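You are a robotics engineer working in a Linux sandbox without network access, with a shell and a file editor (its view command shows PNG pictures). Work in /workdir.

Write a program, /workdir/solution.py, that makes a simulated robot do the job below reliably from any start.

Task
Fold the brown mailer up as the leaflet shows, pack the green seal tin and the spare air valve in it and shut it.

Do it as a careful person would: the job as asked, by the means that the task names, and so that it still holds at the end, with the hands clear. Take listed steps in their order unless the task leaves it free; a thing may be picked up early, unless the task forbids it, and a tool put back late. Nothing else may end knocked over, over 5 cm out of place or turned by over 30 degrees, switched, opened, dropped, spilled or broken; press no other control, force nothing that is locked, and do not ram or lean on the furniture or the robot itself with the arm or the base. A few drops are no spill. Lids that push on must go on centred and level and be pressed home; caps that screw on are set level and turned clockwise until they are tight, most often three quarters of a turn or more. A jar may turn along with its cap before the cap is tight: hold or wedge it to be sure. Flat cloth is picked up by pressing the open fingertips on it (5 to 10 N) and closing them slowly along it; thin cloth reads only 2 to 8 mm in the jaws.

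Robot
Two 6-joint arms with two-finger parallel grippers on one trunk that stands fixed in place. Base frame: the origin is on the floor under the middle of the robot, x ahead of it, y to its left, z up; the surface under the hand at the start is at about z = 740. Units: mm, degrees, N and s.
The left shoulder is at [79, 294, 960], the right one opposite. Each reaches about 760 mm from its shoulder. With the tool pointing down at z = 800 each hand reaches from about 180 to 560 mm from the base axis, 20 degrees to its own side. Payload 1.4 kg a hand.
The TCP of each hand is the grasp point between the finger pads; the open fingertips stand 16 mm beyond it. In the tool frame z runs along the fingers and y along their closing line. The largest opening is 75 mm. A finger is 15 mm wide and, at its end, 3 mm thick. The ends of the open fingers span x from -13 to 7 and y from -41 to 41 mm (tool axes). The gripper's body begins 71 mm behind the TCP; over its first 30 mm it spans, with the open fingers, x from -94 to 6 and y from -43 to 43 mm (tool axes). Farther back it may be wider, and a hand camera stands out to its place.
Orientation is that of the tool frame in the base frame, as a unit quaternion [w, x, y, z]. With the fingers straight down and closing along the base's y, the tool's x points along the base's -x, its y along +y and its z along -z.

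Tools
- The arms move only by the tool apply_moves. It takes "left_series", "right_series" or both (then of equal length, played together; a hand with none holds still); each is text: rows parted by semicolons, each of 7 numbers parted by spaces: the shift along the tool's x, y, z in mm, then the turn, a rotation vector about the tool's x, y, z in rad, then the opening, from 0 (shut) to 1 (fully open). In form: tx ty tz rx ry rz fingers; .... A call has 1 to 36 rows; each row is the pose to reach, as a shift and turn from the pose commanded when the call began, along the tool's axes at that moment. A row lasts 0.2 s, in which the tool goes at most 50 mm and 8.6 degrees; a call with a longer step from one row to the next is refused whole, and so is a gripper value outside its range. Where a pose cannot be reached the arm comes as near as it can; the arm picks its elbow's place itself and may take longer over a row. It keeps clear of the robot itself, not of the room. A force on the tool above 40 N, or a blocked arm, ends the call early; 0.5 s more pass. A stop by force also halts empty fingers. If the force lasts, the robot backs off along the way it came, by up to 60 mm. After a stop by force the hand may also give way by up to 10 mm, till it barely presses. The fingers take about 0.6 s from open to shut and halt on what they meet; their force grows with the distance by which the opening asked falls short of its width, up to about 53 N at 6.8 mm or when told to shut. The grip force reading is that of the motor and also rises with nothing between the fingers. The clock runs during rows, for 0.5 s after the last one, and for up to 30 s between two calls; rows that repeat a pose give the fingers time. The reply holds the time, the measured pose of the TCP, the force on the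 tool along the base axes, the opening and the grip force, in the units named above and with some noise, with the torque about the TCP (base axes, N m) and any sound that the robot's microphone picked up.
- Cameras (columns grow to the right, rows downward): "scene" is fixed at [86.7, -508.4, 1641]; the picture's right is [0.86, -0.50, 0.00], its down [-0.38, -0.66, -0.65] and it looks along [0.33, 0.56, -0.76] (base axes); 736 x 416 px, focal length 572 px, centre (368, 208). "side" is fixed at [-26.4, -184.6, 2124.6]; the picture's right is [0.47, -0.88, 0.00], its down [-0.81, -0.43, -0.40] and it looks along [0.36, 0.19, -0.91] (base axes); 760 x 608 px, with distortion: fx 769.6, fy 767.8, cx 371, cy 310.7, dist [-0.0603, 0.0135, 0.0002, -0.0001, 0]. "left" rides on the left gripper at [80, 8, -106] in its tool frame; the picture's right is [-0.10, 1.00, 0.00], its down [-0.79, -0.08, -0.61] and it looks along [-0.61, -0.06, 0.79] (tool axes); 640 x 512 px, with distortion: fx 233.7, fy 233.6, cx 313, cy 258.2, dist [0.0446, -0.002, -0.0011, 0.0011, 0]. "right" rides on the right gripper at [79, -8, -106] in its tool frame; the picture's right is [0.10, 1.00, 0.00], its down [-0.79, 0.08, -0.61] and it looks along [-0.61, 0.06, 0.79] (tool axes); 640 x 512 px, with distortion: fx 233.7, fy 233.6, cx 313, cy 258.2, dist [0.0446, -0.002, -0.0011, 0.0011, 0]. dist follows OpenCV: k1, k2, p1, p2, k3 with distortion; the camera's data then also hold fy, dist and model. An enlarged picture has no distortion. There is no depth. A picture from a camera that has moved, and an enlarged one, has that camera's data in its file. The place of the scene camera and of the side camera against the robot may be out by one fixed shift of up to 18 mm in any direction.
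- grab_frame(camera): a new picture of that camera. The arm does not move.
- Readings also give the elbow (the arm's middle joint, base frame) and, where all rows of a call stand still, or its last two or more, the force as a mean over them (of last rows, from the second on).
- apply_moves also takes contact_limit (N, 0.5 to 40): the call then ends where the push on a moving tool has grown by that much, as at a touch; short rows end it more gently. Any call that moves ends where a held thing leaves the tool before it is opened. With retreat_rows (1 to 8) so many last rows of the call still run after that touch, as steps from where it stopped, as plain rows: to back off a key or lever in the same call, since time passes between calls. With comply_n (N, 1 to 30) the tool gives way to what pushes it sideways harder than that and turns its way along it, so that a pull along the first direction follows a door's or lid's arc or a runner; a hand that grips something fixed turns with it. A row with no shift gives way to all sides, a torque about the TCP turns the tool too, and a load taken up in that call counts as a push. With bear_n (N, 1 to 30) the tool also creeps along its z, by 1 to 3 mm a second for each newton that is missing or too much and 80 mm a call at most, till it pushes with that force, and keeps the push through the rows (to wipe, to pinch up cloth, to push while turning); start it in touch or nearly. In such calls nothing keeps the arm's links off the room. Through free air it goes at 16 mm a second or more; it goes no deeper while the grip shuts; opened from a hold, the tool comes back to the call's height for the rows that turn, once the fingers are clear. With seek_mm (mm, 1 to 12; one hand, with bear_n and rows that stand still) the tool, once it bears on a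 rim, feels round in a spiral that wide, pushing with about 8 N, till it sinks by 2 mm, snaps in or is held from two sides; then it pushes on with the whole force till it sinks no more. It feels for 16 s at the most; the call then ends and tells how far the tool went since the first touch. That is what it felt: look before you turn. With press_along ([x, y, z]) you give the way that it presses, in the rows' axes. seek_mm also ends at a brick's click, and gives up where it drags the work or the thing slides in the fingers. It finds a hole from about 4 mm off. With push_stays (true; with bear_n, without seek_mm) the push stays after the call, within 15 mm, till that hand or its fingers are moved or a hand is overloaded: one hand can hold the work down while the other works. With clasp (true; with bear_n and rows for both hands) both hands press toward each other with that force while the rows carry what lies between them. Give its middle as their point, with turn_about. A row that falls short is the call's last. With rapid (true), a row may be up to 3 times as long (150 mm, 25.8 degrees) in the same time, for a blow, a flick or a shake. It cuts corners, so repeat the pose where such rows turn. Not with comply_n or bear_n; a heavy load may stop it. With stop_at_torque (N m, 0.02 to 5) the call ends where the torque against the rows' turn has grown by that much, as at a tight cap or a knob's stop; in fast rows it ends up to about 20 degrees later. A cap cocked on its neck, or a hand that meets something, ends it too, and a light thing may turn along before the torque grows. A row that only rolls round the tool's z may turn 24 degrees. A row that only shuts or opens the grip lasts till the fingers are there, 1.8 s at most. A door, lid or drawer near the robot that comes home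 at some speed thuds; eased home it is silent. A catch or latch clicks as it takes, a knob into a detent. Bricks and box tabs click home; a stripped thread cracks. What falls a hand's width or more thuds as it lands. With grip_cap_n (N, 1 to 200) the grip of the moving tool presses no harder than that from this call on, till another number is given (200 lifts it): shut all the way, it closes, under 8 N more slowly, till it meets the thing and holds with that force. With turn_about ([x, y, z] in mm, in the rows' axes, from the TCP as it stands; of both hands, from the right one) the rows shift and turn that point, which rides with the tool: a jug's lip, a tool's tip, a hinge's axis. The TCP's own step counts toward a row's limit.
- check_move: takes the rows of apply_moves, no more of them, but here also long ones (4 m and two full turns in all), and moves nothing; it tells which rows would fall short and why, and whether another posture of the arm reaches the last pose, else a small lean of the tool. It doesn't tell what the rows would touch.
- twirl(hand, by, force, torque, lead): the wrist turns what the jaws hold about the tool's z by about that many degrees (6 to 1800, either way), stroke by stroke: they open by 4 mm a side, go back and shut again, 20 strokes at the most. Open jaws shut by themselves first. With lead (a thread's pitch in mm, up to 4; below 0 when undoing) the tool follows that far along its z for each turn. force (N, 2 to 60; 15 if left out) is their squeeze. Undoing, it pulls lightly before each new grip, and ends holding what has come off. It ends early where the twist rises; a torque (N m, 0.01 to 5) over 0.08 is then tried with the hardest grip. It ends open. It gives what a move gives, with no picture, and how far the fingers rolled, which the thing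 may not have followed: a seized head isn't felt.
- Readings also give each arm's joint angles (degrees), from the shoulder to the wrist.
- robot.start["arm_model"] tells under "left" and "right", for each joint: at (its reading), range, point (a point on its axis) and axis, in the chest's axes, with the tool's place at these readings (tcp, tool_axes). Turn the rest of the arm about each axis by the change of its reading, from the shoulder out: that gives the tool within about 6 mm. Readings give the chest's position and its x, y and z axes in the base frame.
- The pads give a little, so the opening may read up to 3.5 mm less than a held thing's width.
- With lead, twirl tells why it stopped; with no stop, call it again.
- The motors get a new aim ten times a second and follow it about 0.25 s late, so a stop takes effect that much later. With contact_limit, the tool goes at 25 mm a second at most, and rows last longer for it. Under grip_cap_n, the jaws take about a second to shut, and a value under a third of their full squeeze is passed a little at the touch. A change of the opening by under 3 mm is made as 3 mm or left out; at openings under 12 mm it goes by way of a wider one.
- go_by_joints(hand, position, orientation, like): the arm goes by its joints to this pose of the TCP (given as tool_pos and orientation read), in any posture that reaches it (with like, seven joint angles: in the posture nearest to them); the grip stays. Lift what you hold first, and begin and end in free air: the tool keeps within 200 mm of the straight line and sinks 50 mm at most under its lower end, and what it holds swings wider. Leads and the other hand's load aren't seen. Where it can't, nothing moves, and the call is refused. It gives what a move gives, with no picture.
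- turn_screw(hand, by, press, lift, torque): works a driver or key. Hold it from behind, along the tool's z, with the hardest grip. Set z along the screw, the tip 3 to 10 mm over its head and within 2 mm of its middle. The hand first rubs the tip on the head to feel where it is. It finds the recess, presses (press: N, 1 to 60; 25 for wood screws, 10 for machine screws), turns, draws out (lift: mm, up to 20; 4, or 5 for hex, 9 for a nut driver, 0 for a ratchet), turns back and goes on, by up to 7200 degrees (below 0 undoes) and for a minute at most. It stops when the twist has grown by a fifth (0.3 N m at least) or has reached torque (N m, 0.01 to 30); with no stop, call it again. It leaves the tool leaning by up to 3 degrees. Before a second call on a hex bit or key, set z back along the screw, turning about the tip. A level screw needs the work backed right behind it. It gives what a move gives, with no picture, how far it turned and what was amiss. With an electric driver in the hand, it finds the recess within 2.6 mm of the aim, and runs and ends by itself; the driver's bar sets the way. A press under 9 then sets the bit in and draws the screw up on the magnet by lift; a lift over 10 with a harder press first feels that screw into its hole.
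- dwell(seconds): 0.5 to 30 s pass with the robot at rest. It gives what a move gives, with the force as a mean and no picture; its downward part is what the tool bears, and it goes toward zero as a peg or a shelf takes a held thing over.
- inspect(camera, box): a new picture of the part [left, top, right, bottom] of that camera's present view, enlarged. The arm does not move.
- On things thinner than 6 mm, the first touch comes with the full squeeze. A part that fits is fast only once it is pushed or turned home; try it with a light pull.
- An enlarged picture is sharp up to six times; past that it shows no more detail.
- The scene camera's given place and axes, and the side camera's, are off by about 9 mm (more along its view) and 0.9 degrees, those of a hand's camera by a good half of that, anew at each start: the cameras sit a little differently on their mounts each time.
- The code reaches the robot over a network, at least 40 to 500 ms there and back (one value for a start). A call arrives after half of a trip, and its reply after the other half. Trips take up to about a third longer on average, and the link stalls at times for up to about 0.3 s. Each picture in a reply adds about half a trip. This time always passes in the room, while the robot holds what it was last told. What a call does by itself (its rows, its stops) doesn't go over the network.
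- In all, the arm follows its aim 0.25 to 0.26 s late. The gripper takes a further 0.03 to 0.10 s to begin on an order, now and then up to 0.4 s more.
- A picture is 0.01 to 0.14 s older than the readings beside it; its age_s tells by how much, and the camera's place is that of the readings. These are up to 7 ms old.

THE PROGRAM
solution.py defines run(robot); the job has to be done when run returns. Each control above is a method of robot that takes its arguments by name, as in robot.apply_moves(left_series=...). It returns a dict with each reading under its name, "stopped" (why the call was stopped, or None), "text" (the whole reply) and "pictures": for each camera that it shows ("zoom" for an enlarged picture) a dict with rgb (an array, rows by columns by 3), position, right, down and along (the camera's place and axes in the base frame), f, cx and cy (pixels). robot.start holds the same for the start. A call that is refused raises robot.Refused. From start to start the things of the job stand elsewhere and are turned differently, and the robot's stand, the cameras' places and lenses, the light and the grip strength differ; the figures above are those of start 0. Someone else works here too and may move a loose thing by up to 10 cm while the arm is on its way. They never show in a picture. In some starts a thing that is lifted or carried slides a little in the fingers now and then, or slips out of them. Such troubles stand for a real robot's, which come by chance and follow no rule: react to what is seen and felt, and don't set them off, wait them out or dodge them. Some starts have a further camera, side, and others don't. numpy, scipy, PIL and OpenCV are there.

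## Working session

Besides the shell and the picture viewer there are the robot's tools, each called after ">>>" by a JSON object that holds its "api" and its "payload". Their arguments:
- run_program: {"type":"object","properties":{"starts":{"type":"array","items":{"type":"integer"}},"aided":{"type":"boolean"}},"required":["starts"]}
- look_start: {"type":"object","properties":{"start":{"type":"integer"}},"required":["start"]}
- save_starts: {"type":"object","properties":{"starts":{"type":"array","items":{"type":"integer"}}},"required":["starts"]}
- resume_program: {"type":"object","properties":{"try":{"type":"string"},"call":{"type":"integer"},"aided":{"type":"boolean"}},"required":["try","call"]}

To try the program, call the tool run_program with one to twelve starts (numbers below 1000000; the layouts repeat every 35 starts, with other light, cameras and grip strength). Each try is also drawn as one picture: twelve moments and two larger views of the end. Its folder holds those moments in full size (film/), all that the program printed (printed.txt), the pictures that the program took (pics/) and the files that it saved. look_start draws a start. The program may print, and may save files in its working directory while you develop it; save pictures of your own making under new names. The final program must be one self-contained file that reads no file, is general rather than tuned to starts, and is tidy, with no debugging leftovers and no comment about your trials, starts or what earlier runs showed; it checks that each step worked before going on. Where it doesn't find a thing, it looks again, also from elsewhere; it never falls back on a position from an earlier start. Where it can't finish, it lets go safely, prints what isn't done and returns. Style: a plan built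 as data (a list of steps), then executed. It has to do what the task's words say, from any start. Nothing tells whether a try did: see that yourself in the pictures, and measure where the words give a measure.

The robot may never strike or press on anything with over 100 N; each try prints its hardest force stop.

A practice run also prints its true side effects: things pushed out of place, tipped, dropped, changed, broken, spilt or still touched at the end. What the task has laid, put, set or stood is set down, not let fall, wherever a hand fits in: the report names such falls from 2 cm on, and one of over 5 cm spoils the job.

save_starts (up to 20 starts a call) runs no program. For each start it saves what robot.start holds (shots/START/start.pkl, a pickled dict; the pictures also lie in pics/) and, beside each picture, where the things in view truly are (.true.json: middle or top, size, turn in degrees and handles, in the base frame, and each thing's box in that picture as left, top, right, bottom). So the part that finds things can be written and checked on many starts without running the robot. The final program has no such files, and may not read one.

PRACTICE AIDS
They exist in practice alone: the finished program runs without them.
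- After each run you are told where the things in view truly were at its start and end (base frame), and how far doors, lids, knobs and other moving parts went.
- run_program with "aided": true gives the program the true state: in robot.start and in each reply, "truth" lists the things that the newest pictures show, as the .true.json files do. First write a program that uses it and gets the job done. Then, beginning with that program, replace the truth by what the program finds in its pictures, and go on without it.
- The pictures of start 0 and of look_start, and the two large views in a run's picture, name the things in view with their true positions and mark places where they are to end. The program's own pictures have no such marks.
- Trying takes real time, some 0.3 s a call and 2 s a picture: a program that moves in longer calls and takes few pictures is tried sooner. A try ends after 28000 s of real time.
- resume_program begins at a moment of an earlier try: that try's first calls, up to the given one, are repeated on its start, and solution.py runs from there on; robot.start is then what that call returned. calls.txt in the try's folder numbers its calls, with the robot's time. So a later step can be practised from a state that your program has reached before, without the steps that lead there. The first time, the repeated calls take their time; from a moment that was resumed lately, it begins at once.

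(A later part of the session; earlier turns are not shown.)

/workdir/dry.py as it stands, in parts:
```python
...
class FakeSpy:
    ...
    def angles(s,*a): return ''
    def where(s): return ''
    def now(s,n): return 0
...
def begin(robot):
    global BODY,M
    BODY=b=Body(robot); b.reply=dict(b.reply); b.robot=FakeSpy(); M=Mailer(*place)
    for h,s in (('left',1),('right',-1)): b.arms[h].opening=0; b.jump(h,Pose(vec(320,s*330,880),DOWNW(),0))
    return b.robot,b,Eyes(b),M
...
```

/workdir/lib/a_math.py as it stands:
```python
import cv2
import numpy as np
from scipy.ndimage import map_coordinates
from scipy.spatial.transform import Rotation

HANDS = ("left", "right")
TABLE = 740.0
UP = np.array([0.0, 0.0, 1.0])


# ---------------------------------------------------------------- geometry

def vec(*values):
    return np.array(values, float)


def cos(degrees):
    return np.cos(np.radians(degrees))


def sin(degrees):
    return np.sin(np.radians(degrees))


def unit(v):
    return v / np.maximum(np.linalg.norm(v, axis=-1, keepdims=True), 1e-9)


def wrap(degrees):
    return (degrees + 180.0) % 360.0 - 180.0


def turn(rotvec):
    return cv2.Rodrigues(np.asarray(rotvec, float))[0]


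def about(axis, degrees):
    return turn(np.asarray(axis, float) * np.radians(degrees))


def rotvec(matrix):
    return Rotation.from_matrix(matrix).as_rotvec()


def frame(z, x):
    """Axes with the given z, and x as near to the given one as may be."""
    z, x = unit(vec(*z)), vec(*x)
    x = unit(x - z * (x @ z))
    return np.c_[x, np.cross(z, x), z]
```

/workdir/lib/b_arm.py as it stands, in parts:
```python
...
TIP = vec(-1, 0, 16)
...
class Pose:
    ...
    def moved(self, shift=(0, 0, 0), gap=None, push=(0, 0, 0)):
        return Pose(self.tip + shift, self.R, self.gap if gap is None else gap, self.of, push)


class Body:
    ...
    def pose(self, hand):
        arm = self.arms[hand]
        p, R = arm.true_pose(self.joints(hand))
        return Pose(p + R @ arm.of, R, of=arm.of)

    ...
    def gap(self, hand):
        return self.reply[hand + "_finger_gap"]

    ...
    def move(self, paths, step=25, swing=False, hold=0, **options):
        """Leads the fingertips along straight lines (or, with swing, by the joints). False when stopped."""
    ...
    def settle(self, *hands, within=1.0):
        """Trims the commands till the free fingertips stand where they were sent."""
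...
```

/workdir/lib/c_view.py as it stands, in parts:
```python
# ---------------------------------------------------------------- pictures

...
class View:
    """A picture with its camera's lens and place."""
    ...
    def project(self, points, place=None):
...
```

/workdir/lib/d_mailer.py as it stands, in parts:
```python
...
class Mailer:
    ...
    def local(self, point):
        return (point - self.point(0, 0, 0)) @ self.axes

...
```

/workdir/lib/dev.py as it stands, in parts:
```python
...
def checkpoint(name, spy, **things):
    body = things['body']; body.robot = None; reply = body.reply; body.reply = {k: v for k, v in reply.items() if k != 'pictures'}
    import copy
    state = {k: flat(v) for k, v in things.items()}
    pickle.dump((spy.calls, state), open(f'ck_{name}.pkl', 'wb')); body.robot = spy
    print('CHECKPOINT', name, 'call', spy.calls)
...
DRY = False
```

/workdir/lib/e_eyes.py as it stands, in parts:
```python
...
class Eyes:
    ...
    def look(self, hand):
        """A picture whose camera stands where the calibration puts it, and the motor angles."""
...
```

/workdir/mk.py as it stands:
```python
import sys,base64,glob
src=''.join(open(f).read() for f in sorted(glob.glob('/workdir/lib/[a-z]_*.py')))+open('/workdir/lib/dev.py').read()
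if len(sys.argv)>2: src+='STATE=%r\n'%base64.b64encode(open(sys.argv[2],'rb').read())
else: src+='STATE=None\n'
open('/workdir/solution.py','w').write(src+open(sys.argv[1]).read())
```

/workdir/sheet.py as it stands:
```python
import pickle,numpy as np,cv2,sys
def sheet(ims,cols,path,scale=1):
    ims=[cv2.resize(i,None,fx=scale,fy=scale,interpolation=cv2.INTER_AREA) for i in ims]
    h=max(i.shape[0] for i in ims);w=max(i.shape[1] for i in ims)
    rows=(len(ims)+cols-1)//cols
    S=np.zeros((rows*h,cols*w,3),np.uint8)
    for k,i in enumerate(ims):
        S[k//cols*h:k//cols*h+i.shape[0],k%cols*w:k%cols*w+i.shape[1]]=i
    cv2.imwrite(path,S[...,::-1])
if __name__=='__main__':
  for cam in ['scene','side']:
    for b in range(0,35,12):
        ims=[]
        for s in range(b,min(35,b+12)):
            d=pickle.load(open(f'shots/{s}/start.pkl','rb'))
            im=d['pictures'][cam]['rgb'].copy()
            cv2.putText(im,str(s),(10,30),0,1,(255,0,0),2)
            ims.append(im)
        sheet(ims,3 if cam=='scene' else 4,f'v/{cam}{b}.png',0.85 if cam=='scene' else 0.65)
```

>>> {"api": "resume_program", "payload": {"try": "027_start5", "call": 32, "aided": true}}

```text
start 5: the program ran to its end; ended at 210 s after 67 calls; force stops 0; side effects: parcel is still touched; picture: runs/039_start5/film.png
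truly, at the start (base frame, mm): brown mailer middle [429.0, -55.0, 741.0], turned -80.0 degrees; green seal tin middle [387.0, 261.0, 748.0], turned 145.0 degrees; brown mailer inside top [433.0, -54.0, 743.0], turned -80.0 degrees; spare air valve middle [538.0, -284.0, 749.0], turned 16.0 degrees; brown mailer left front ear middle [330.0, 41.0, 741.0], turned to -0.0 degrees (shut 90.0, open 0.0); brown mailer left wall top middle [401.0, 100.0, 741.0], turned to -0.0 degrees (shut 90.0, open 0.0); brown mailer left outer wall middle [407.0, 67.0, 741.0], turned to -0.0 degrees (shut 90.0, open 0.0); brown mailer left inner wall middle [395.0, 133.0, 741.0], turned to -0.0 degrees (shut 90.0, open 0.0); brown mailer front wall middle [348.0, -69.0, 741.0], turned to 0.0 degrees (shut 90.0, open 0.0); brown mailer left back ear middle [488.0, 70.0, 741.0], turned to 0.0 degrees (shut 90.0, open 0.0); brown mailer back wall middle [510.0, -41.0, 741.0], turned to -0.0 degrees (shut 90.0, open 0.0); brown mailer right front ear middle [369.0, -180.0, 741.0], turned to -0.0 degrees (shut 90.0, open 0.0); brown mailer right outer wall middle [451.0, -177.0, 741.0], turned to -0.0 degrees (shut 90.0, open 0.0); brown mailer left lid wing middle [570.0, 76.0, 741.0], turned to 0.0 degrees (shut 90.0, open 0.0); brown mailer right inner wall middle [463.0, -243.0, 741.0], turned to -0.0 degrees (shut 90.0, open 0.0); brown mailer right wall top middle [457.0, -210.0, 741.0], turned to -0.0 degrees (shut 90.0, open 0.0)
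truly, at the end (base frame, mm): brown mailer middle [465.0, -56.0, 741.0], turned -63.0 degrees; green seal tin middle [387.0, 261.0, 748.0], turned 145.0 degrees; brown mailer inside top [469.0, -54.0, 743.0], turned -63.0 degrees; spare air valve middle [539.0, -285.0, 749.0], turned 18.0 degrees; brown mailer front wall middle [393.0, -92.0, 749.0], turned to 14.4 degrees (shut 90.0, open 0.0); brown mailer left outer wall middle [409.0, 55.0, 742.0], turned to 0.2 degrees (shut 90.0, open 0.0); brown mailer back wall middle [538.0, -19.0, 748.0], turned to 11.8 degrees (shut 90.0, open 0.0); brown mailer left front ear middle [343.0, 9.0, 749.0], turned to -0.0 degrees (shut 90.0, open 0.0); brown mailer left back ear middle [486.0, 81.0, 747.0], turned to 0.1 degrees (shut 90.0, open 0.0); brown mailer left wall top middle [394.0, 85.0, 742.0], turned to -0.0 degrees (shut 90.0, open 0.0); brown mailer right front ear middle [444.0, -192.0, 749.0], turned to -0.0 degrees (shut 90.0, open 0.0); brown mailer left inner wall middle [379.0, 115.0, 742.0], turned to -0.0 degrees (shut 90.0, open 0.0); brown mailer lid middle [608.0, 16.0, 764.0], turned to -0.2 degrees (shut 90.0, open 0.0); brown mailer right outer wall middle [521.0, -167.0, 742.0], turned to 0.0 degrees (shut 90.0, open 0.0); brown mailer left lid wing middle [561.0, 109.0, 764.0], turned to 0.0 degrees (shut 90.0, open 0.0); brown mailer right back ear middle [587.0, -120.0, 747.0], turned to 0.1 degrees (shut 90.0, open 0.0)
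truly, parts that move: brown mailer left front ear turns from 90 (shut) to 0 (open) degrees: -0 at the start, -0 to -0 on the way, -0 at the end; brown mailer left wall top turns from 90 (shut) to 0 (open) degrees: -0 at the start, -0 to -0 on the way, -0 at the end; brown mailer left outer wall turns from 90 (shut) to 0 (open) degrees: -0 at the start, -0 to 4.4 on the way, 0.2 at the end; brown mailer left inner wall turns from 90 (shut) to 0 (open) degrees: -0 at the start, -0 to -0 on the way, -0 at the end; brown mailer front wall turns from 90 (shut) to 0 (open) degrees: 0 at the start, -0.1 to 36.8 on the way, 14.4 at the end; brown mailer left back ear turns from 90 (shut) to 0 (open) degrees: 0 at the start, 0 to 0.1 on the way, 0.1 at the end; brown mailer back wall turns from 90 (shut) to 0 (open) degrees: -0 at the start, -0 to 35.9 on the way, 11.8 at the end; brown mailer right front ear turns from 90 (shut) to 0 (open) degrees: -0 at the start, -0 to -0 on the way, -0 at the end
18 [ 15.3 -81.   53.1] [-0.  1. -4.] 27 back=0 lid=0 front=-0 RFE=-0 LFE=-0 [429.0, -55.0, 742.0] -80.0
18 [ 24.6 -99.4  50.7] [-4. -3. -5.] 28 back=16 lid=0 front=6 RFE=-0 LFE=-0 [432.0, -55.0, 755.0] -80.0
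   SHORT 47 right hand out of reach, approached as far as the arm can: row 4 (row 4: the arm would meet the other arm; short by 7.0 mm and 0.0 degrees)
24 [ 24.8 -95.6  60.2] [-6. -1. -4.] 28 back=19 lid=0 front=6 RFE=-0 LFE=-0 [433.0, -54.0, 758.0] -80.0
rest [  25.1 -123.    22.5] [ 4.  3. -2.] 28 back=4 lid=0 front=1 RFE=-0 LFE=-0 [430.0, -55.0, 745.0] -80.0
2nd [  24.7 -105.5   29.8] [ 0.  3. -3.] 27 back=10 lid=0 front=2 RFE=-0 LFE=-0 [431.0, -55.0, 751.0] -80.0
wait [  46.5 -106.8    7.1] [-2. -0.  4.] 28 back=13 lid=0 front=8 RFE=-0 LFE=-0 [437.0, -58.0, 753.0] -78.0
off [  46.1 -105.8    7.3] [-2. -2.  4.] -2 back=13 lid=0 front=8 RFE=-0 LFE=-0 [434.0, -57.0, 754.0] -78.0
pressed [  46.  -105.7    7.3] [-3. -1.  3.] 28 back=13 lid=0 front=8 RFE=-0 LFE=-0 [433.0, -57.0, 741.0] -78.0
CHECKPOINT s90 call 66
135 0 front=20 RFE=-0 -> 14.5 110
135 0 front=14 RFE=-0 -> 14.5 115
135 0 front=14 RFE=-0 -> 14.5 120
135 5 front=14 RFE=-0 -> 14.5 131
135 20 front=14 RFE=-0 -> 14.5 157
135 0 front=14 RFE=-0 -> 14.5 162
140 20 front=14 RFE=-0 -> 14.4 188
later 14.4
```

```bash
cd /workdir; cat > src/x8.py <<'E'
def run(robot):
    spy, body, eyes, m = begin(robot)
    P,H='left','right'
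    def st(tag,h=P):
        eyes.look(h); print(tag, m.local(body.pose(P).tip), np.round(body.reply[P+'_wrist_force']), round(body.reply[H+'_wrist_force'][2]), spy.angles('back','lid','front','right outer','right back ear'), spy.where())
    hold=lambda z,f=0,n=0,y=100,t=53: m.pose((15,y,z),(-.25,-sin(t),-cos(t)),(1,0,0),0,of=vec(-1,3,16),push=(0,-n,-f))
    tip=lambda y,z,u=0,n=0,f=0,x=25,t=0: m.pose((x,y,z),(-sin(t),sin(u)*cos(t),-cos(u)*cos(t)),(1,0,0),0,of=vec(-1,-3,16),push=(0,n,-f))
    body.move({P:tip(-119,60),H:hold(50)},step=40,swing=True)
    body.move({H:[hold(14),hold(3,4)]},step=6)
    body.move({H:hold(3,12,2)},step=3); print('holder',m.local(body.pose(H).tip))
    for k in range(4):
        body.move({P:[tip(-119,10,-3),tip(-119,-2,-3,0,2)]},step=6)
        z=m.local(body.pose(P).tip)[2]
        arc=lambda a,r=164.3,u=-3,n=0,rad=0,t=0,f=0: tip(51.5-r*cos(a),z+r*sin(a),u,n+rad*cos(a)+f*sin(a),rad*sin(a)-f*cos(a),t=t)
        body.move({P:[tip(-113,z-2,-3,3,4),tip(-113,z-3,-3,8,6)]},step=3); st('pre')
        body.move({P:[arc(2,n=8)]},step=3)
        body.move({P:[arc(10,rad=8),arc(18,rad=7.5)]},step=5); st(18)
        if m.local(body.pose(P).tip)[1]<-93 or DRY: break
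        body.move({P:[arc(10,175)]},step=12)
    body.move({P:[arc(23,u=3,rad=7.5)]},step=5); st(23)
    body.move({P:[arc(12,rad=4),arc(10,175)]},step=12); st('rest')
    if not DRY and spy.now('back')<1.5: return
    body.move({P:[tip(-119,8),tip(-119,z+1.5)]},step=8)
    body.move({P:[tip(-110,z+1.5,0,4),arc(6,163,10,4),arc(14,156,30,3)]},step=5); st('2nd')
    for a,r,u,t in ((28,135,48,10),(45,105,55,15),(65,88,52,15),(90,85,35,15)):
        body.move({P:arc(a,r,u,f=2,t=t)},step=12); st(a)
    checkpoint('s90', spy, body=body, eyes=eyes, mailer=m)
    sw=lambda a,f=3: arc(a,85,np.interp(a,[60,90,135],[52,35,8]),f=f,t=15)
    for a,wait in ((130,0),(130,0),(130,0),(130,5),(130,20),(130,0),(140,0)):
        body.move({P:[sw(k) for k in np.linspace(90,a,4)]},step=15)
        if wait: spy.dwell(seconds=wait)
        eyes.look(P); top=spy.angles('back','right outer')
        body.move({P:[sw(k,0) for k in np.linspace(a,50,4)]},step=20); eyes.look(P); print(a,wait,top,'->',spy.now('back'),round(spy.clock))
    spy.dwell(seconds=15); st('later')
E
python3 mk.py src/x8.py runs/032_start17/ck_cal.pkl;  python3 dry.py 478 32 -171 2>&1 | tail -25
```

```text
  DRY run 653 rtable 9 carriage; rpanel 6 carriage-lid
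  DRY run 654 rtable 9 carriage; rpanel 6 carriage-lid
  DRY run 659 ltipz -5 
  DRY run 674 hands 23 finger-carriage row 6/7
  DRY run 677 hands 23 finger-carriage row 0/9
  DRY run 674 hands 23 finger-carriage row 9/10
  DRY run 677 hands 23 finger-carriage row 0/9
  DRY run 674 hands 23 finger-carriage row 9/10
  DRY run 677 hands 23 finger-carriage row 0/9
  DRY run 674 hands 23 finger-carriage row 9/10
  DRY run 677 hands 23 finger-carriage row 0/9
  DRY run 674 hands 23 finger-carriage row 9/10
  DRY run 677 hands 23 finger-carriage row 0/9
  DRY run 674 hands 23 finger-carriage row 9/10
  DRY run 677 hands 23 finger-carriage row 0/9
  DRY run 674 hands 12 finger-carriage row 9/10
  DRY run 677 hands 25 finger-carriage row 1/10
dry time 61.6
```

```bash
cd /workdir; sed -i 's/sw=lambda a,f=3: arc(a,85,/sw=lambda a,f=3: arc(a,np.interp(a,[90,135],[85,66]),/' src/x8.py; python3 mk.py src/x8.py runs/032_start17/ck_cal.pkl;  python3 dry.py 478 32 -171 2>&1 | tail -5
```

```text
  DRY run 653 rtable 9 carriage; rpanel 6 carriage-lid
  DRY run 654 rtable 9 carriage; rpanel 6 carriage-lid
  DRY run 659 ltipz -5 
  DRY run 674 hands 22 finger-finger row 9/10
dry time 61.6
```

>>> {"api": "resume_program", "payload": {"try": "032_start17", "call": 32, "aided": true}}

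```text
start 17: the program ran to its end; ended at 78 s after 13 calls; force stops 0; side effects: parcel back is still touched; picture: runs/040_start17/film.png
truly, at the start (base frame, mm): brown mailer middle [478.0, 32.0, 741.0], turned -171.0 degrees; green seal tin middle [373.0, 213.0, 748.0], turned -3.0 degrees; brown mailer inside top [479.0, 28.0, 743.0], turned -171.0 degrees; spare air valve middle [382.0, -257.0, 749.0], turned 108.0 degrees; brown mailer right front ear middle [355.0, 95.0, 741.0], turned to -0.0 degrees (shut 90.0, open 0.0); brown mailer right lid wing middle [400.0, -144.0, 741.0], turned to 0.0 degrees (shut 90.0, open 0.0); brown mailer right back ear middle [379.0, -64.0, 741.0], turned to 0.0 degrees (shut 90.0, open 0.0); brown mailer front wall middle [466.0, 113.0, 741.0], turned to 0.0 degrees (shut 90.0, open 0.0); brown mailer right inner wall middle [290.0, 3.0, 741.0], turned to -0.0 degrees (shut 90.0, open 0.0); brown mailer right wall top middle [322.0, 8.0, 741.0], turned to -0.0 degrees (shut 90.0, open 0.0); brown mailer right outer wall middle [356.0, 13.0, 741.0], turned to -0.0 degrees (shut 90.0, open 0.0); brown mailer lid middle [503.0, -128.0, 741.0], turned to -0.0 degrees (shut 90.0, open 0.0); brown mailer back wall middle [491.0, -49.0, 741.0], turned to -0.0 degrees (shut 90.0, open 0.0); brown mailer tuck flap middle [515.0, -204.0, 741.0], turned to -0.0 degrees (shut 90.0, open 0.0); brown mailer left front ear middle [577.0, 129.0, 741.0], turned to -0.0 degrees (shut 90.0, open 0.0); brown mailer left outer wall middle [601.0, 51.0, 741.0], turned to -0.0 degrees (shut 90.0, open 0.0)
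truly, at the end (base frame, mm): brown mailer middle [478.0, 33.0, 742.0], turned -171.0 degrees; green seal tin middle [373.0, 213.0, 748.0], turned -3.0 degrees; brown mailer inside top [479.0, 29.0, 743.0], turned -171.0 degrees; spare air valve middle [382.0, -257.0, 749.0], turned 108.0 degrees; brown mailer back wall middle [491.0, -48.0, 741.0], turned to 0.1 degrees (shut 90.0, open 0.0); brown mailer lid middle [503.0, -127.0, 742.0], turned to 0.5 degrees (shut 90.0, open 0.0); brown mailer front wall middle [466.0, 114.0, 742.0], turned to 0.3 degrees (shut 90.0, open 0.0); brown mailer right lid wing middle [400.0, -143.0, 742.0], turned to 0.1 degrees (shut 90.0, open 0.0); brown mailer right back ear middle [379.0, -64.0, 742.0], turned to 0.0 degrees (shut 90.0, open 0.0); brown mailer right front ear middle [355.0, 96.0, 742.0], turned to -0.0 degrees (shut 90.0, open 0.0); brown mailer tuck flap middle [514.0, -203.0, 743.0], turned to 0.0 degrees (shut 90.0, open 0.0); brown mailer left lid wing middle [606.0, -112.0, 742.0], turned to 0.1 degrees (shut 90.0, open 0.0); brown mailer left back ear middle [602.0, -29.0, 742.0], turned to 0.0 degrees (shut 90.0, open 0.0); brown mailer left front ear middle [577.0, 130.0, 742.0], turned to -0.0 degrees (shut 90.0, open 0.0); brown mailer right outer wall middle [356.0, 14.0, 742.0], turned to 0.0 degrees (shut 90.0, open 0.0); brown mailer right wall top middle [322.0, 9.0, 742.0], turned to -0.0 degrees (shut 90.0, open 0.0)
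truly, parts that move: brown mailer right front ear turns from 90 (shut) to 0 (open) degrees: -0 at the start, -0 to -0 on the way, -0 at the end; brown mailer right lid wing turns from 90 (shut) to 0 (open) degrees: 0 at the start, 0 to 0.1 on the way, 0.1 at the end; brown mailer right back ear turns from 90 (shut) to 0 (open) degrees: 0 at the start, 0 to 0 on the way, 0 at the end; brown mailer front wall turns from 90 (shut) to 0 (open) degrees: 0 at the start, 0 to 5.5 on the way, 0.3 at the end; brown mailer right inner wall turns from 90 (shut) to 0 (open) degrees: -0 at the start, -0 to -0 on the way, -0 at the end; brown mailer right wall top turns from 90 (shut) to 0 (open) degrees: -0 at the start, -0 to -0 on the way, -0 at the end; brown mailer right outer wall turns from 90 (shut) to 0 (open) degrees: -0 at the start, -0 to -0 on the way, 0 at the end; brown mailer lid turns from 90 (shut) to 0 (open) degrees: -0 at the start, -0 to 3.5 on the way, 0.5 at the end
holder [16.7 98.2  2.9]
pre [  27.  -117.3   -2. ] [-5.  8. 14.] 14 back=-0 lid=0 front=-0 RO=0 RBE=0 [478.0, 33.0, 742.0] -171.0
18 [  25.2 -101.9   48.4] [-1.  6. -3.] 15 back=13 lid=2 front=5 RO=0 RBE=0 [479.0, 31.0, 756.0] -171.0
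23 [ 25.2 -98.9  59.5] [ 8.  0. -1.] 16 back=14 lid=4 front=6 RO=0 RBE=0 [479.0, 30.0, 761.0] -171.0
rest [  24.6 -119.2   27.7] [ 8. -3. -3.] 15 back=0 lid=0 front=0 RO=0 RBE=0 [478.0, 33.0, 742.0] -171.0
```

```bash
cd /workdir; python3 - <<'E'
s=open('src/x8.py').read()
a=s.index("        body.move({P:[arc(2,n=8)]}"); b=s.index("    body.move({P:[tip(-119,8)")
s=s[:a]+'''        body.move({P:[arc(2,n=8)]},step=3)
        body.move({P:[arc(10,u=3,rad=8),arc(20,u=14,rad=7.5),arc(32,u=26,rad=7)]},step=6); st(32)
        body.move({P:[arc(16,u=10,rad=4),arc(12,180)]},step=12); st('rest')
        if DRY or spy.now('back')>2: break
    else: return
'''+s[b:]
s=s.replace("y=100,t=53","y=92,t=52").replace("hold(3,12,2)","hold(3,16,2)")
open('src/x8.py','w').write(s)
E
python3 mk.py src/x8.py runs/032_start17/ck_cal.pkl;  python3 dry.py 478 32 -171 2>&1 | tail -8
```

```text
  DRY run 672 hands 25 finger-finger row 9/10
  DRY run 675 hands 25 finger-finger row 0/9
  DRY run 672 hands 25 finger-finger row 9/10
  DRY run 675 hands 25 finger-finger row 0/9
  DRY run 672 hands 25 finger-finger row 9/10
  DRY run 675 hands 25 finger-finger row 0/9
  DRY run 672 hands 14 finger-finger row 9/10
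dry time 62.0
```

>>> {"api": "resume_program", "payload": {"try": "032_start17", "call": 32, "aided": true}}

```text
start 17: the program ran to its end; ended at 191 s after 62 calls; force stops 0; side effects: parcel back is still touched; picture: runs/041_start17/film.png
truly, at the start (base frame, mm): brown mailer middle [478.0, 32.0, 741.0], turned -171.0 degrees; green seal tin middle [373.0, 213.0, 748.0], turned -3.0 degrees; brown mailer inside top [479.0, 28.0, 743.0], turned -171.0 degrees; spare air valve middle [382.0, -257.0, 749.0], turned 108.0 degrees; brown mailer right front ear middle [355.0, 95.0, 741.0], turned to -0.0 degrees (shut 90.0, open 0.0); brown mailer right lid wing middle [400.0, -144.0, 741.0], turned to 0.0 degrees (shut 90.0, open 0.0); brown mailer right back ear middle [379.0, -64.0, 741.0], turned to 0.0 degrees (shut 90.0, open 0.0); brown mailer front wall middle [466.0, 113.0, 741.0], turned to 0.0 degrees (shut 90.0, open 0.0); brown mailer right inner wall middle [290.0, 3.0, 741.0], turned to -0.0 degrees (shut 90.0, open 0.0); brown mailer right wall top middle [322.0, 8.0, 741.0], turned to -0.0 degrees (shut 90.0, open 0.0); brown mailer right outer wall middle [356.0, 13.0, 741.0], turned to -0.0 degrees (shut 90.0, open 0.0); brown mailer lid middle [503.0, -128.0, 741.0], turned to -0.0 degrees (shut 90.0, open 0.0); brown mailer back wall middle [491.0, -49.0, 741.0], turned to -0.0 degrees (shut 90.0, open 0.0); brown mailer tuck flap middle [515.0, -204.0, 741.0], turned to -0.0 degrees (shut 90.0, open 0.0); brown mailer left front ear middle [577.0, 129.0, 741.0], turned to -0.0 degrees (shut 90.0, open 0.0); brown mailer left outer wall middle [601.0, 51.0, 741.0], turned to -0.0 degrees (shut 90.0,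 open 0.0)
truly, at the end (base frame, mm): brown mailer middle [486.0, -15.0, 793.0], turned -171.0 degrees; green seal tin middle [373.0, 213.0, 748.0], turned -3.0 degrees; brown mailer inside top [486.0, -17.0, 789.0], turned -171.0 degrees; spare air valve middle [382.0, -257.0, 749.0], turned 108.0 degrees; brown mailer back wall middle [491.0, -48.0, 741.0], turned to 86.5 degrees (shut 90.0, open 0.0); brown mailer lid middle [503.0, -128.0, 742.0], turned to 0.7 degrees (shut 90.0, open 0.0); brown mailer front wall middle [485.0, -10.0, 874.0], turned to -1.0 degrees (shut 90.0, open 0.0); brown mailer right back ear middle [379.0, -64.0, 742.0], turned to 0.1 degrees (shut 90.0, open 0.0); brown mailer right lid wing middle [400.0, -144.0, 742.0], turned to 0.1 degrees (shut 90.0, open 0.0); brown mailer right outer wall middle [363.0, -33.0, 793.0], turned to -1.1 degrees (shut 90.0, open 0.0); brown mailer right front ear middle [373.0, -27.0, 873.0], turned to -0.1 degrees (shut 90.0, open 0.0); brown mailer tuck flap middle [514.0, -204.0, 743.0], turned to -0.0 degrees (shut 90.0, open 0.0); brown mailer left back ear middle [602.0, -30.0, 742.0], turned to 0.1 degrees (shut 90.0, open 0.0); brown mailer left lid wing middle [606.0, -112.0, 742.0], turned to 0.1 degrees (shut 90.0, open 0.0); brown mailer right wall top middle [329.0, -38.0, 793.0], turned to -0.0 degrees (shut 90.0, open 0.0); brown mailer left outer wall middle [608.0, 4.0, 793.0], turned to -1.2 degrees (shut 90.0, open 0.0)
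truly, parts that move: brown mailer right front ear turns from 90 (shut) to 0 (open) degrees: -0 at the start, -0.1 to -0 on the way, -0.1 at the end; brown mailer right lid wing turns from 90 (shut) to 0 (open) degrees: 0 at the start, 0 to 0.1 on the way, 0.1 at the end; brown mailer right back ear turns from 90 (shut) to 0 (open) degrees: 0 at the start, -0.2 to 0.1 on the way, 0.1 at the end; brown mailer front wall turns from 90 (shut) to 0 (open) degrees: 0 at the start, -6.9 to 5.9 on the way, -1 at the end; brown mailer right inner wall turns from 90 (shut) to 0 (open) degrees: -0 at the start, -0 to -0 on the way, -0 at the end; brown mailer right wall top turns from 90 (shut) to 0 (open) degrees: -0 at the start, -0 to -0 on the way, -0 at the end; brown mailer right outer wall turns from 90 (shut) to 0 (open) degrees: -0 at the start, -2.4 to 0.7 on the way, -1.1 at the end; brown mailer lid turns from 90 (shut) to 0 (open) degrees: -0 at the start, -0 to 0.7 on the way, 0.7 at the end
holder [17.3 90.3  1.5]
pre [  26.8 -117.4   -1.9] [ 2.  5. 13.] 20 back=-0 lid=0 front=-0 RO=0 RBE=0 [478.0, 32.0, 742.0] -171.0
32 [ 23.5 -78.1  83.9] [ 7. -3. -2.] 19 back=0 lid=0 front=0 RO=0 RBE=0 [478.0, 33.0, 742.0] -171.0
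rest [  24.8 -120.9   35. ] [-8.  2.  2.] 19 back=0 lid=0 front=0 RO=0 RBE=0 [478.0, 33.0, 742.0] -171.0
pre [  25.9 -117.7   -2.1] [-3.  9. 14.] 17 back=0 lid=0 front=0 RO=0 RBE=0 [478.0, 33.0, 742.0] -171.0
32 [ 25.2 -89.5  79.5] [ 7.  0. -2.] 18 back=26 lid=0 front=6 RO=0 RBE=0 [479.0, 27.0, 765.0] -171.0
rest [  23.6 -121.5   36.6] [-6.  2.  1.] 18 back=7 lid=0 front=1 RO=0 RBE=0 [478.0, 32.0, 748.0] -171.0
2nd [ 25.1 -98.5  36. ] [ 6. -0. -3.] 18 back=17 lid=0 front=2 RO=1 RBE=0 [478.0, 31.0, 757.0] -171.0
28 [ 26.6 -79.   53. ] [ 4.  6. -2.] 18 back=28 lid=0 front=6 RO=1 RBE=0 [479.0, 27.0, 766.0] -171.0
45 [ 29.2 -23.7  71.7] [-0.  3.  3.] 18 back=44 lid=0 front=6 RO=1 RBE=0 [480.0, 18.0, 778.0] -171.0
65 [23.5 14.3 79.7] [-6.  4.  2.] 18 back=64 lid=0 front=1 RO=1 RBE=0 [483.0, 4.0, 788.0] -171.0
90 [22.6 54.8 86.9] [-6.  6.  3.] 18 back=92 lid=0 front=1 RO=1 RBE=0 [486.0, -20.0, 793.0] -171.0
CHECKPOINT s90 call 62
130 0 back=135 RO=-1 -> 77.5 110
130 0 back=136 RO=-1 -> 82.2 116
130 0 back=135 RO=-1 -> 84.0 122
130 5 back=136 RO=-1 -> 86.1 135
130 20 back=136 RO=-1 -> 86.3 162
130 0 back=136 RO=-1 -> 86.4 168
140 0 back=138 RO=-2 -> 86.5 175
later [29.  -8.4 57.3] [-0.  0.  3.] 17 back=86 lid=1 front=-1 RO=-1 RBE=0 [486.0, -15.0, 793.0] -171.0
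```

```bash
cd /workdir; cat > src/x9.py <<'E'
def run(robot):
    spy, body, eyes, m = begin(robot)
    P,H='left','right'
    def st(tag,h=H):
        eyes.look(h); print(tag, m.local(body.pose(h).tip), np.round(body.reply[h+'_wrist_force']), body.gap(h), spy.angles('back','lid','front','right front ear'), spy.where())
    hold=lambda z,f=0,n=0,y=92,t=52: m.pose((15,y,z),(-.25,-sin(t),-cos(t)),(1,0,0),0,of=vec(-1,3,16),push=(0,-n,-f))
    tip=lambda y,z,u=0,n=0,f=0,x=25,t=0: m.pose((x,y,z),(-sin(t),sin(u)*cos(t),-cos(u)*cos(t)),(1,0,0),0,of=vec(-1,-3,16),push=(0,n,-f))
    arc=lambda a,r=164.3,u=-3,n=0,rad=0,t=0,f=0: tip(51.5-r*cos(a),-2+r*sin(a),u,n+rad*cos(a)+f*sin(a),rad*sin(a)-f*cos(a),t=t)
    sw=lambda a,f=3: arc(a,np.interp(a,[90,135],[85,66]),np.interp(a,[60,90,135],[52,35,8]),f=f,t=15)
    body.move({P:[sw(k) for k in np.linspace(90,130,4)]},step=15); spy.dwell(seconds=8)
    body.move({P:[sw(k,0) for k in np.linspace(130,70,4)]+[tip(-100,120,20)]},step=20)
    body.move({P:tip(-250,150,0),H:[hold(25),hold(150,y=130,t=20)]},step=25); st('standing',P)
    th=spy.now('back') or 86
    def grip(th,e,r=33,gap=None,f=0,x=35,b=12):
        up=vec(0,-cos(e),sin(e)); c=vec(x,51.5-103*cos(th),1.5+103*sin(th))
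        return m.pose(c+r*up,-up*cos(b)-vec(sin(b),0,0),(1,0,0),gap,push=(0,0,-f))
    body.move({H:[grip(th,th,100,40).moved((0,0,0)),grip(th,th,33,40)]},step=20); body.settle(H); st('around')
    body.move({H:grip(th,th,33,0)},hold=3); st('pinched')
    body.move({H:[grip(k,90-4*k/th) for k in np.linspace(th,0,7)[1:]]},step=15); st('down')
    body.move({H:[grip(0,e,f=4) for e in (100,112)]},step=10); st(112)
    body.move({H:[grip(0,e,f=4) for e in (124,138)]},step=10); st(138)
    spy.dwell(seconds=8); st('held')
    body.move({H:[grip(0,e,f=2) for e in (120,100,86)]},step=15); st('back')
    checkpoint('walls', spy, body=body, eyes=eyes, mailer=m)
    body.move({H:grip(0,86,gap=40)},hold=2); st('open'); st('open',P)
E
python3 mk.py src/x9.py runs/041_start17/ck_s90.pkl;  python3 dry.py 478 32 -171 2>&1 | tail -18
```

```text
  DRY run 661 rJ -9 J4 row 5/10
  DRY run 663 rJ 2 J3 row 7/12
  DRY run 667 rJ -6 J3 row 9/10
  DRY run 669 rJ -6 J3 row 0/3
dry time 28.8
```

```bash
cd /workdir; sed -i 's/x=35,b=12/x=42,b=24/' src/x9.py; python3 mk.py src/x9.py runs/041_start17/ck_s90.pkl;  python3 dry.py 478 32 -171 2>&1 | tail -18
```

```text
dry time 28.8
```

>>> {"api": "resume_program", "payload": {"try": "041_start17", "call": 62, "aided": true}}

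```text
start 17: the program ran to its end; ended at 155 s after 25 calls; force stops 0; side effects: none; picture: runs/042_start17/film.png
truly, at the start (base frame, mm): brown mailer middle [478.0, 32.0, 741.0], turned -171.0 degrees; green seal tin middle [373.0, 213.0, 748.0], turned -3.0 degrees; brown mailer inside top [479.0, 28.0, 743.0], turned -171.0 degrees; spare air valve middle [382.0, -257.0, 749.0], turned 108.0 degrees; brown mailer right front ear middle [355.0, 95.0, 741.0], turned to -0.0 degrees (shut 90.0, open 0.0); brown mailer right lid wing middle [400.0, -144.0, 741.0], turned to 0.0 degrees (shut 90.0, open 0.0); brown mailer right back ear middle [379.0, -64.0, 741.0], turned to 0.0 degrees (shut 90.0, open 0.0); brown mailer front wall middle [466.0, 113.0, 741.0], turned to 0.0 degrees (shut 90.0, open 0.0); brown mailer right inner wall middle [290.0, 3.0, 741.0], turned to -0.0 degrees (shut 90.0, open 0.0); brown mailer right wall top middle [322.0, 8.0, 741.0], turned to -0.0 degrees (shut 90.0, open 0.0); brown mailer right outer wall middle [356.0, 13.0, 741.0], turned to -0.0 degrees (shut 90.0, open 0.0); brown mailer lid middle [503.0, -128.0, 741.0], turned to -0.0 degrees (shut 90.0, open 0.0); brown mailer back wall middle [491.0, -49.0, 741.0], turned to -0.0 degrees (shut 90.0, open 0.0); brown mailer tuck flap middle [515.0, -204.0, 741.0], turned to -0.0 degrees (shut 90.0, open 0.0); brown mailer left front ear middle [577.0, 129.0, 741.0], turned to -0.0 degrees (shut 90.0, open 0.0); brown mailer left outer wall middle [601.0, 51.0, 741.0], turned to -0.0 degrees (shut 90.0, open 0.0)
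truly, at the end (base frame, mm): brown mailer middle [495.0, 41.0, 741.0], turned -172.0 degrees; green seal tin middle [373.0, 213.0, 748.0], turned -3.0 degrees; brown mailer inside top [496.0, 37.0, 743.0], turned -172.0 degrees; spare air valve middle [382.0, -257.0, 749.0], turned 108.0 degrees; brown mailer right front ear middle [376.0, 80.0, 770.0], turned to -1.1 degrees (shut 90.0, open 0.0); brown mailer front wall middle [487.0, 96.0, 771.0], turned to 82.1 degrees (shut 90.0, open 0.0); brown mailer right outer wall middle [372.0, 23.0, 742.0], turned to 0.5 degrees (shut 90.0, open 0.0); brown mailer right wall top middle [339.0, 18.0, 742.0], turned to 0.0 degrees (shut 90.0, open 0.0); brown mailer right back ear middle [393.0, -41.0, 767.0], turned to 0.4 degrees (shut 90.0, open 0.0); brown mailer back wall middle [505.0, -26.0, 768.0], turned to 59.1 degrees (shut 90.0, open 0.0); brown mailer right inner wall middle [306.0, 14.0, 742.0], turned to -0.1 degrees (shut 90.0, open 0.0); brown mailer right lid wing middle [407.0, -82.0, 837.0], turned to 0.2 degrees (shut 90.0, open 0.0); brown mailer lid middle [511.0, -67.0, 837.0], turned to -0.4 degrees (shut 90.0, open 0.0); brown mailer left front ear middle [598.0, 113.0, 770.0], turned to -1.1 degrees (shut 90.0, open 0.0); brown mailer left outer wall middle [618.0, 59.0, 742.0], turned to 0.0 degrees (shut 90.0, open 0.0); brown mailer left back ear middle [616.0, -9.0, 766.0], turned to 0.1 degrees (shut 90.0, open 0.0)
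truly, parts that move: brown mailer right front ear turns from 90 (shut) to 0 (open) degrees: -0 at the start, -5.4 to -0 on the way, -1.1 at the end; brown mailer right lid wing turns from 90 (shut) to 0 (open) degrees: 0 at the start, 0 to 0.2 on the way, 0.2 at the end; brown mailer right back ear turns from 90 (shut) to 0 (open) degrees: 0 at the start, -0.1 to 0.4 on the way, 0.4 at the end; brown mailer front wall turns from 90 (shut) to 0 (open) degrees: 0 at the start, -0.2 to 138.6 on the way, 82.1 at the end; brown mailer right inner wall turns from 90 (shut) to 0 (open) degrees: -0 at the start, -0.1 to -0 on the way, -0.1 at the end; brown mailer right wall top turns from 90 (shut) to 0 (open) degrees: -0 at the start, -0.1 to -0 on the way, 0 at the end; brown mailer right outer wall turns from 90 (shut) to 0 (open) degrees: -0 at the start, -1 to 0.7 on the way, 0.5 at the end; brown mailer lid turns from 90 (shut) to 0 (open) degrees: -0 at the start, -0.4 to 0.7 on the way, -0.4 at the end
standing [  26.1 -250.2  153.7] [ 0.  0. -2.] 0.0 back=75 lid=0 front=-0 RFE=-0 [496.0, -9.0, 792.0] -173.0
   LIMIT right joint 4 [ 47.   59.3  22.5  87.3 -24.5  38. ]
around [ 41.9  16.6 132.9] [2. 4. 1.] 40.0 back=75 lid=0 front=-0 RFE=-0 [496.0, -9.0, 792.0] -173.0
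pinched [ 39.7  16.9 134.7] [5. 6. 5.] 2.4 back=72 lid=0 front=2 RFE=-0 [497.0, -4.0, 791.0] -171.0
down [ 41.2 -47.8  36.1] [ 4.  4. 10.] 2.4 back=68 lid=0 front=88 RFE=-0 [492.0, 31.0, 742.0] -171.0
112 [ 42.9 -35.2  32.5] [-1. -1. 10.] 2.4 back=68 lid=0 front=111 RFE=-0 [492.0, 31.0, 741.0] -171.0
138 [ 42.1 -25.   22.2] [ 1. -2. 11.] 2.4 back=56 lid=-0 front=138 RFE=-4 [494.0, 33.0, 742.0] -171.0
held [ 42.1 -25.   22.2] [ 1. -2. 11.] 2.4 back=56 lid=-0 front=139 RFE=-5 [494.0, 33.0, 741.0] -171.0
back [ 36.6 -58.6  37. ] [-3. -5.  7.] 2.4 back=59 lid=-0 front=88 RFE=-1 [495.0, 41.0, 742.0] -172.0
CHECKPOINT walls call 84
open [ 43.9 -49.9  32. ] [-3. -4. -1.] 40.4 back=59 lid=-0 front=82 RFE=-1 [495.0, 41.0, 741.0] -172.0
open [  25.5 -250.5  154.9] [ 2. -0. -0.] 0.0 back=59 lid=-0 front=82 RFE=-1 [495.0, 41.0, 741.0] -172.0
```

```bash
cd /workdir; cat > src/x10.py <<'E'
def run(robot):
    spy, body, eyes, m = begin(robot)
    P,H='left','right'
    tip=lambda y,z,u=0,n=0,f=0,x=25,t=0,gap=0,of=vec(-1,-3,16): m.pose((x,y,z),(-sin(t),sin(u)*cos(t),-cos(u)*cos(t)),(1,0,0),gap,of=of,push=(0,n,-f))
    arc=lambda a,r=164.3,u=-3,n=0,rad=0,t=0,f=0,**k: tip(51.5-r*cos(a),-2+r*sin(a),u,n+rad*cos(a)+f*sin(a),rad*sin(a)-f*cos(a),t=t,**k)
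    sw=lambda a,f=3: arc(a,np.interp(a,[90,135],[85,66]),np.interp(a,[60,90,135],[52,35,8]),f=f,t=15)
    def back(): eyes.look(P); return spy.now('back')
    body.move({P:[sw(k) for k in np.linspace(90,130,4)]},step=15); a=back(); spy.dwell(seconds=8); print('top',a,back())
    body.move({P:[sw(k,0) for k in np.linspace(130,60,4)]},step=20); print('rel',back()); spy.dwell(seconds=5); print('5s',back())
    fork=lambda a,r=135: arc(a,r,(90-a)*.6,t=30,gap=70,of=TIP,x=45)
    body.move({P:[tip(-60,140,20,t=30),fork(80,195),fork(80)]},step=20); print('fork',back())
    now=80
    for a in (60,50,92,100,35,92,105):
        r=back() or 80; mid=(r+a)/2
        body.move({P:[fork(k) for k in np.linspace(now,a,4)]},step=15); t=back()
        now=a+(24 if a<80 else -28)
        body.move({P:[fork(k) for k in np.linspace(a,now,4)]},step=15); r=back(); spy.dwell(seconds=3); print('to',t,'->',r,back(),'fork',now)
E
python3 mk.py src/x10.py runs/041_start17/ck_s90.pkl;  python3 dry.py 478 32 -171 2>&1 | tail -8
```

```text
dry time 41.2
```

>>> {"api": "resume_program", "payload": {"try": "041_start17", "call": 62, "aided": true}}

```text
start 17: the program ran to its end; ended at 200 s after 59 calls; force stops 0; side effects: parcel back is still touched; picture: runs/043_start17/film.png
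truly, at the start (base frame, mm): brown mailer middle [478.0, 32.0, 741.0], turned -171.0 degrees; green seal tin middle [373.0, 213.0, 748.0], turned -3.0 degrees; brown mailer inside top [479.0, 28.0, 743.0], turned -171.0 degrees; spare air valve middle [382.0, -257.0, 749.0], turned 108.0 degrees; brown mailer right front ear middle [355.0, 95.0, 741.0], turned to -0.0 degrees (shut 90.0, open 0.0); brown mailer right lid wing middle [400.0, -144.0, 741.0], turned to 0.0 degrees (shut 90.0, open 0.0); brown mailer right back ear middle [379.0, -64.0, 741.0], turned to 0.0 degrees (shut 90.0, open 0.0); brown mailer front wall middle [466.0, 113.0, 741.0], turned to 0.0 degrees (shut 90.0, open 0.0); brown mailer right inner wall middle [290.0, 3.0, 741.0], turned to -0.0 degrees (shut 90.0, open 0.0); brown mailer right wall top middle [322.0, 8.0, 741.0], turned to -0.0 degrees (shut 90.0, open 0.0); brown mailer right outer wall middle [356.0, 13.0, 741.0], turned to -0.0 degrees (shut 90.0, open 0.0); brown mailer lid middle [503.0, -128.0, 741.0], turned to -0.0 degrees (shut 90.0, open 0.0); brown mailer back wall middle [491.0, -49.0, 741.0], turned to -0.0 degrees (shut 90.0, open 0.0); brown mailer tuck flap middle [515.0, -204.0, 741.0], turned to -0.0 degrees (shut 90.0, open 0.0); brown mailer left front ear middle [577.0, 129.0, 741.0], turned to -0.0 degrees (shut 90.0, open 0.0); brown mailer left outer wall middle [601.0, 51.0, 741.0], turned to -0.0 degrees (shut 90.0, open 0.0)
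truly, at the end (base frame, mm): brown mailer middle [485.0, -10.0, 792.0], turned -171.0 degrees; green seal tin middle [373.0, 213.0, 748.0], turned -3.0 degrees; brown mailer inside top [485.0, -12.0, 789.0], turned -171.0 degrees; spare air valve middle [382.0, -257.0, 749.0], turned 108.0 degrees; brown mailer back wall middle [490.0, -48.0, 742.0], turned to 81.4 degrees (shut 90.0, open 0.0); brown mailer front wall middle [483.0, 2.0, 873.0], turned to -0.0 degrees (shut 90.0, open 0.0); brown mailer right front ear middle [372.0, -15.0, 872.0], turned to -0.1 degrees (shut 90.0, open 0.0); brown mailer lid middle [503.0, -127.0, 742.0], turned to 0.7 degrees (shut 90.0, open 0.0); brown mailer right back ear middle [379.0, -63.0, 742.0], turned to 0.1 degrees (shut 90.0, open 0.0); brown mailer right lid wing middle [399.0, -143.0, 742.0], turned to 0.1 degrees (shut 90.0, open 0.0); brown mailer right outer wall middle [362.0, -29.0, 793.0], turned to 0.5 degrees (shut 90.0, open 0.0); brown mailer tuck flap middle [514.0, -203.0, 743.0], turned to -0.0 degrees (shut 90.0, open 0.0); brown mailer left lid wing middle [606.0, -111.0, 742.0], turned to 0.1 degrees (shut 90.0, open 0.0); brown mailer right wall top middle [329.0, -34.0, 793.0], turned to -0.0 degrees (shut 90.0, open 0.0); brown mailer left outer wall middle [607.0, 9.0, 793.0], turned to 0.4 degrees (shut 90.0, open 0.0); brown mailer right inner wall middle [296.0, -39.0, 793.0], turned to -0.0 degrees (shut 90.0, open 0.0)
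truly, parts that move: brown mailer right front ear turns from 90 (shut) to 0 (open) degrees: -0 at the start, -0.1 to -0 on the way, -0.1 at the end; brown mailer right lid wing turns from 90 (shut) to 0 (open) degrees: 0 at the start, 0 to 0.1 on the way, 0.1 at the end; brown mailer right back ear turns from 90 (shut) to 0 (open) degrees: 0 at the start, -0.1 to 0.1 on the way, 0.1 at the end; brown mailer front wall turns from 90 (shut) to 0 (open) degrees: 0 at the start, -0.2 to 1.3 on the way, -0 at the end; brown mailer right inner wall turns from 90 (shut) to 0 (open) degrees: -0 at the start, -0 to -0 on the way, -0 at the end; brown mailer right wall top turns from 90 (shut) to 0 (open) degrees: -0 at the start, -0 to -0 on the way, -0 at the end; brown mailer right outer wall turns from 90 (shut) to 0 (open) degrees: -0 at the start, -1.1 to 0.7 on the way, 0.5 at the end; brown mailer lid turns from 90 (shut) to 0 (open) degrees: -0 at the start, -0 to 0.7 on the way, 0.7 at the end
top 135.6 135.4
rel 85.3
5s 85.1
fork 84.9
to 72.6 -> 74.3 74.3 fork 84
to 60.4 -> 64.4 64.4 fork 74
to 82.7 -> 76.2 76.2 fork 64
to 87.2 -> 82.4 81.4 fork 72
to 48.0 -> 58.4 58.8 fork 59
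to 82.4 -> 76.3 76.3 fork 64
to 92.3 -> 82.6 81.5 fork 77
```

```bash
cd /workdir; cat > top.py <<'E'
import pickle,numpy as np,cv2,json,sys
exec(open('lib/a_math.py').read()); exec(open('lib/c_view.py').read())
from sheet import sheet
ims=[]
for s in range(35):
    d=pickle.load(open(f'shots/{s}/start.pkl','rb')); P=d['pictures']
    v=View(P['side' if 'side' in P else 'scene']); K=5.5
    xs=np.arange(950,50,-K); ys=np.arange(700,-700,-K)
    G=np.stack(np.broadcast_arrays(xs[:,None],ys[None],740.),-1); uv=v.project(G).astype(np.float32)
    im=cv2.remap(v.rgb,uv[...,0],uv[...,1],cv2.INTER_LINEAR).astype(np.uint8).copy()
    px=lambda x,y:(int((700-y)/K),int((950-x)/K))
    cv2.drawMarker(im,px(400,0),(255,0,0),0,8); cv2.circle(im,px(400,0),int(230/K),(255,255,0))
    cv2.putText(im,str(s)+('' if 'side' in P else 'c'),(3,14),0,.5,(255,0,0),1); ims.append(im)
sheet(ims,6,'v/a.png')
E
python3 top.py
```

```text
(no output)
```

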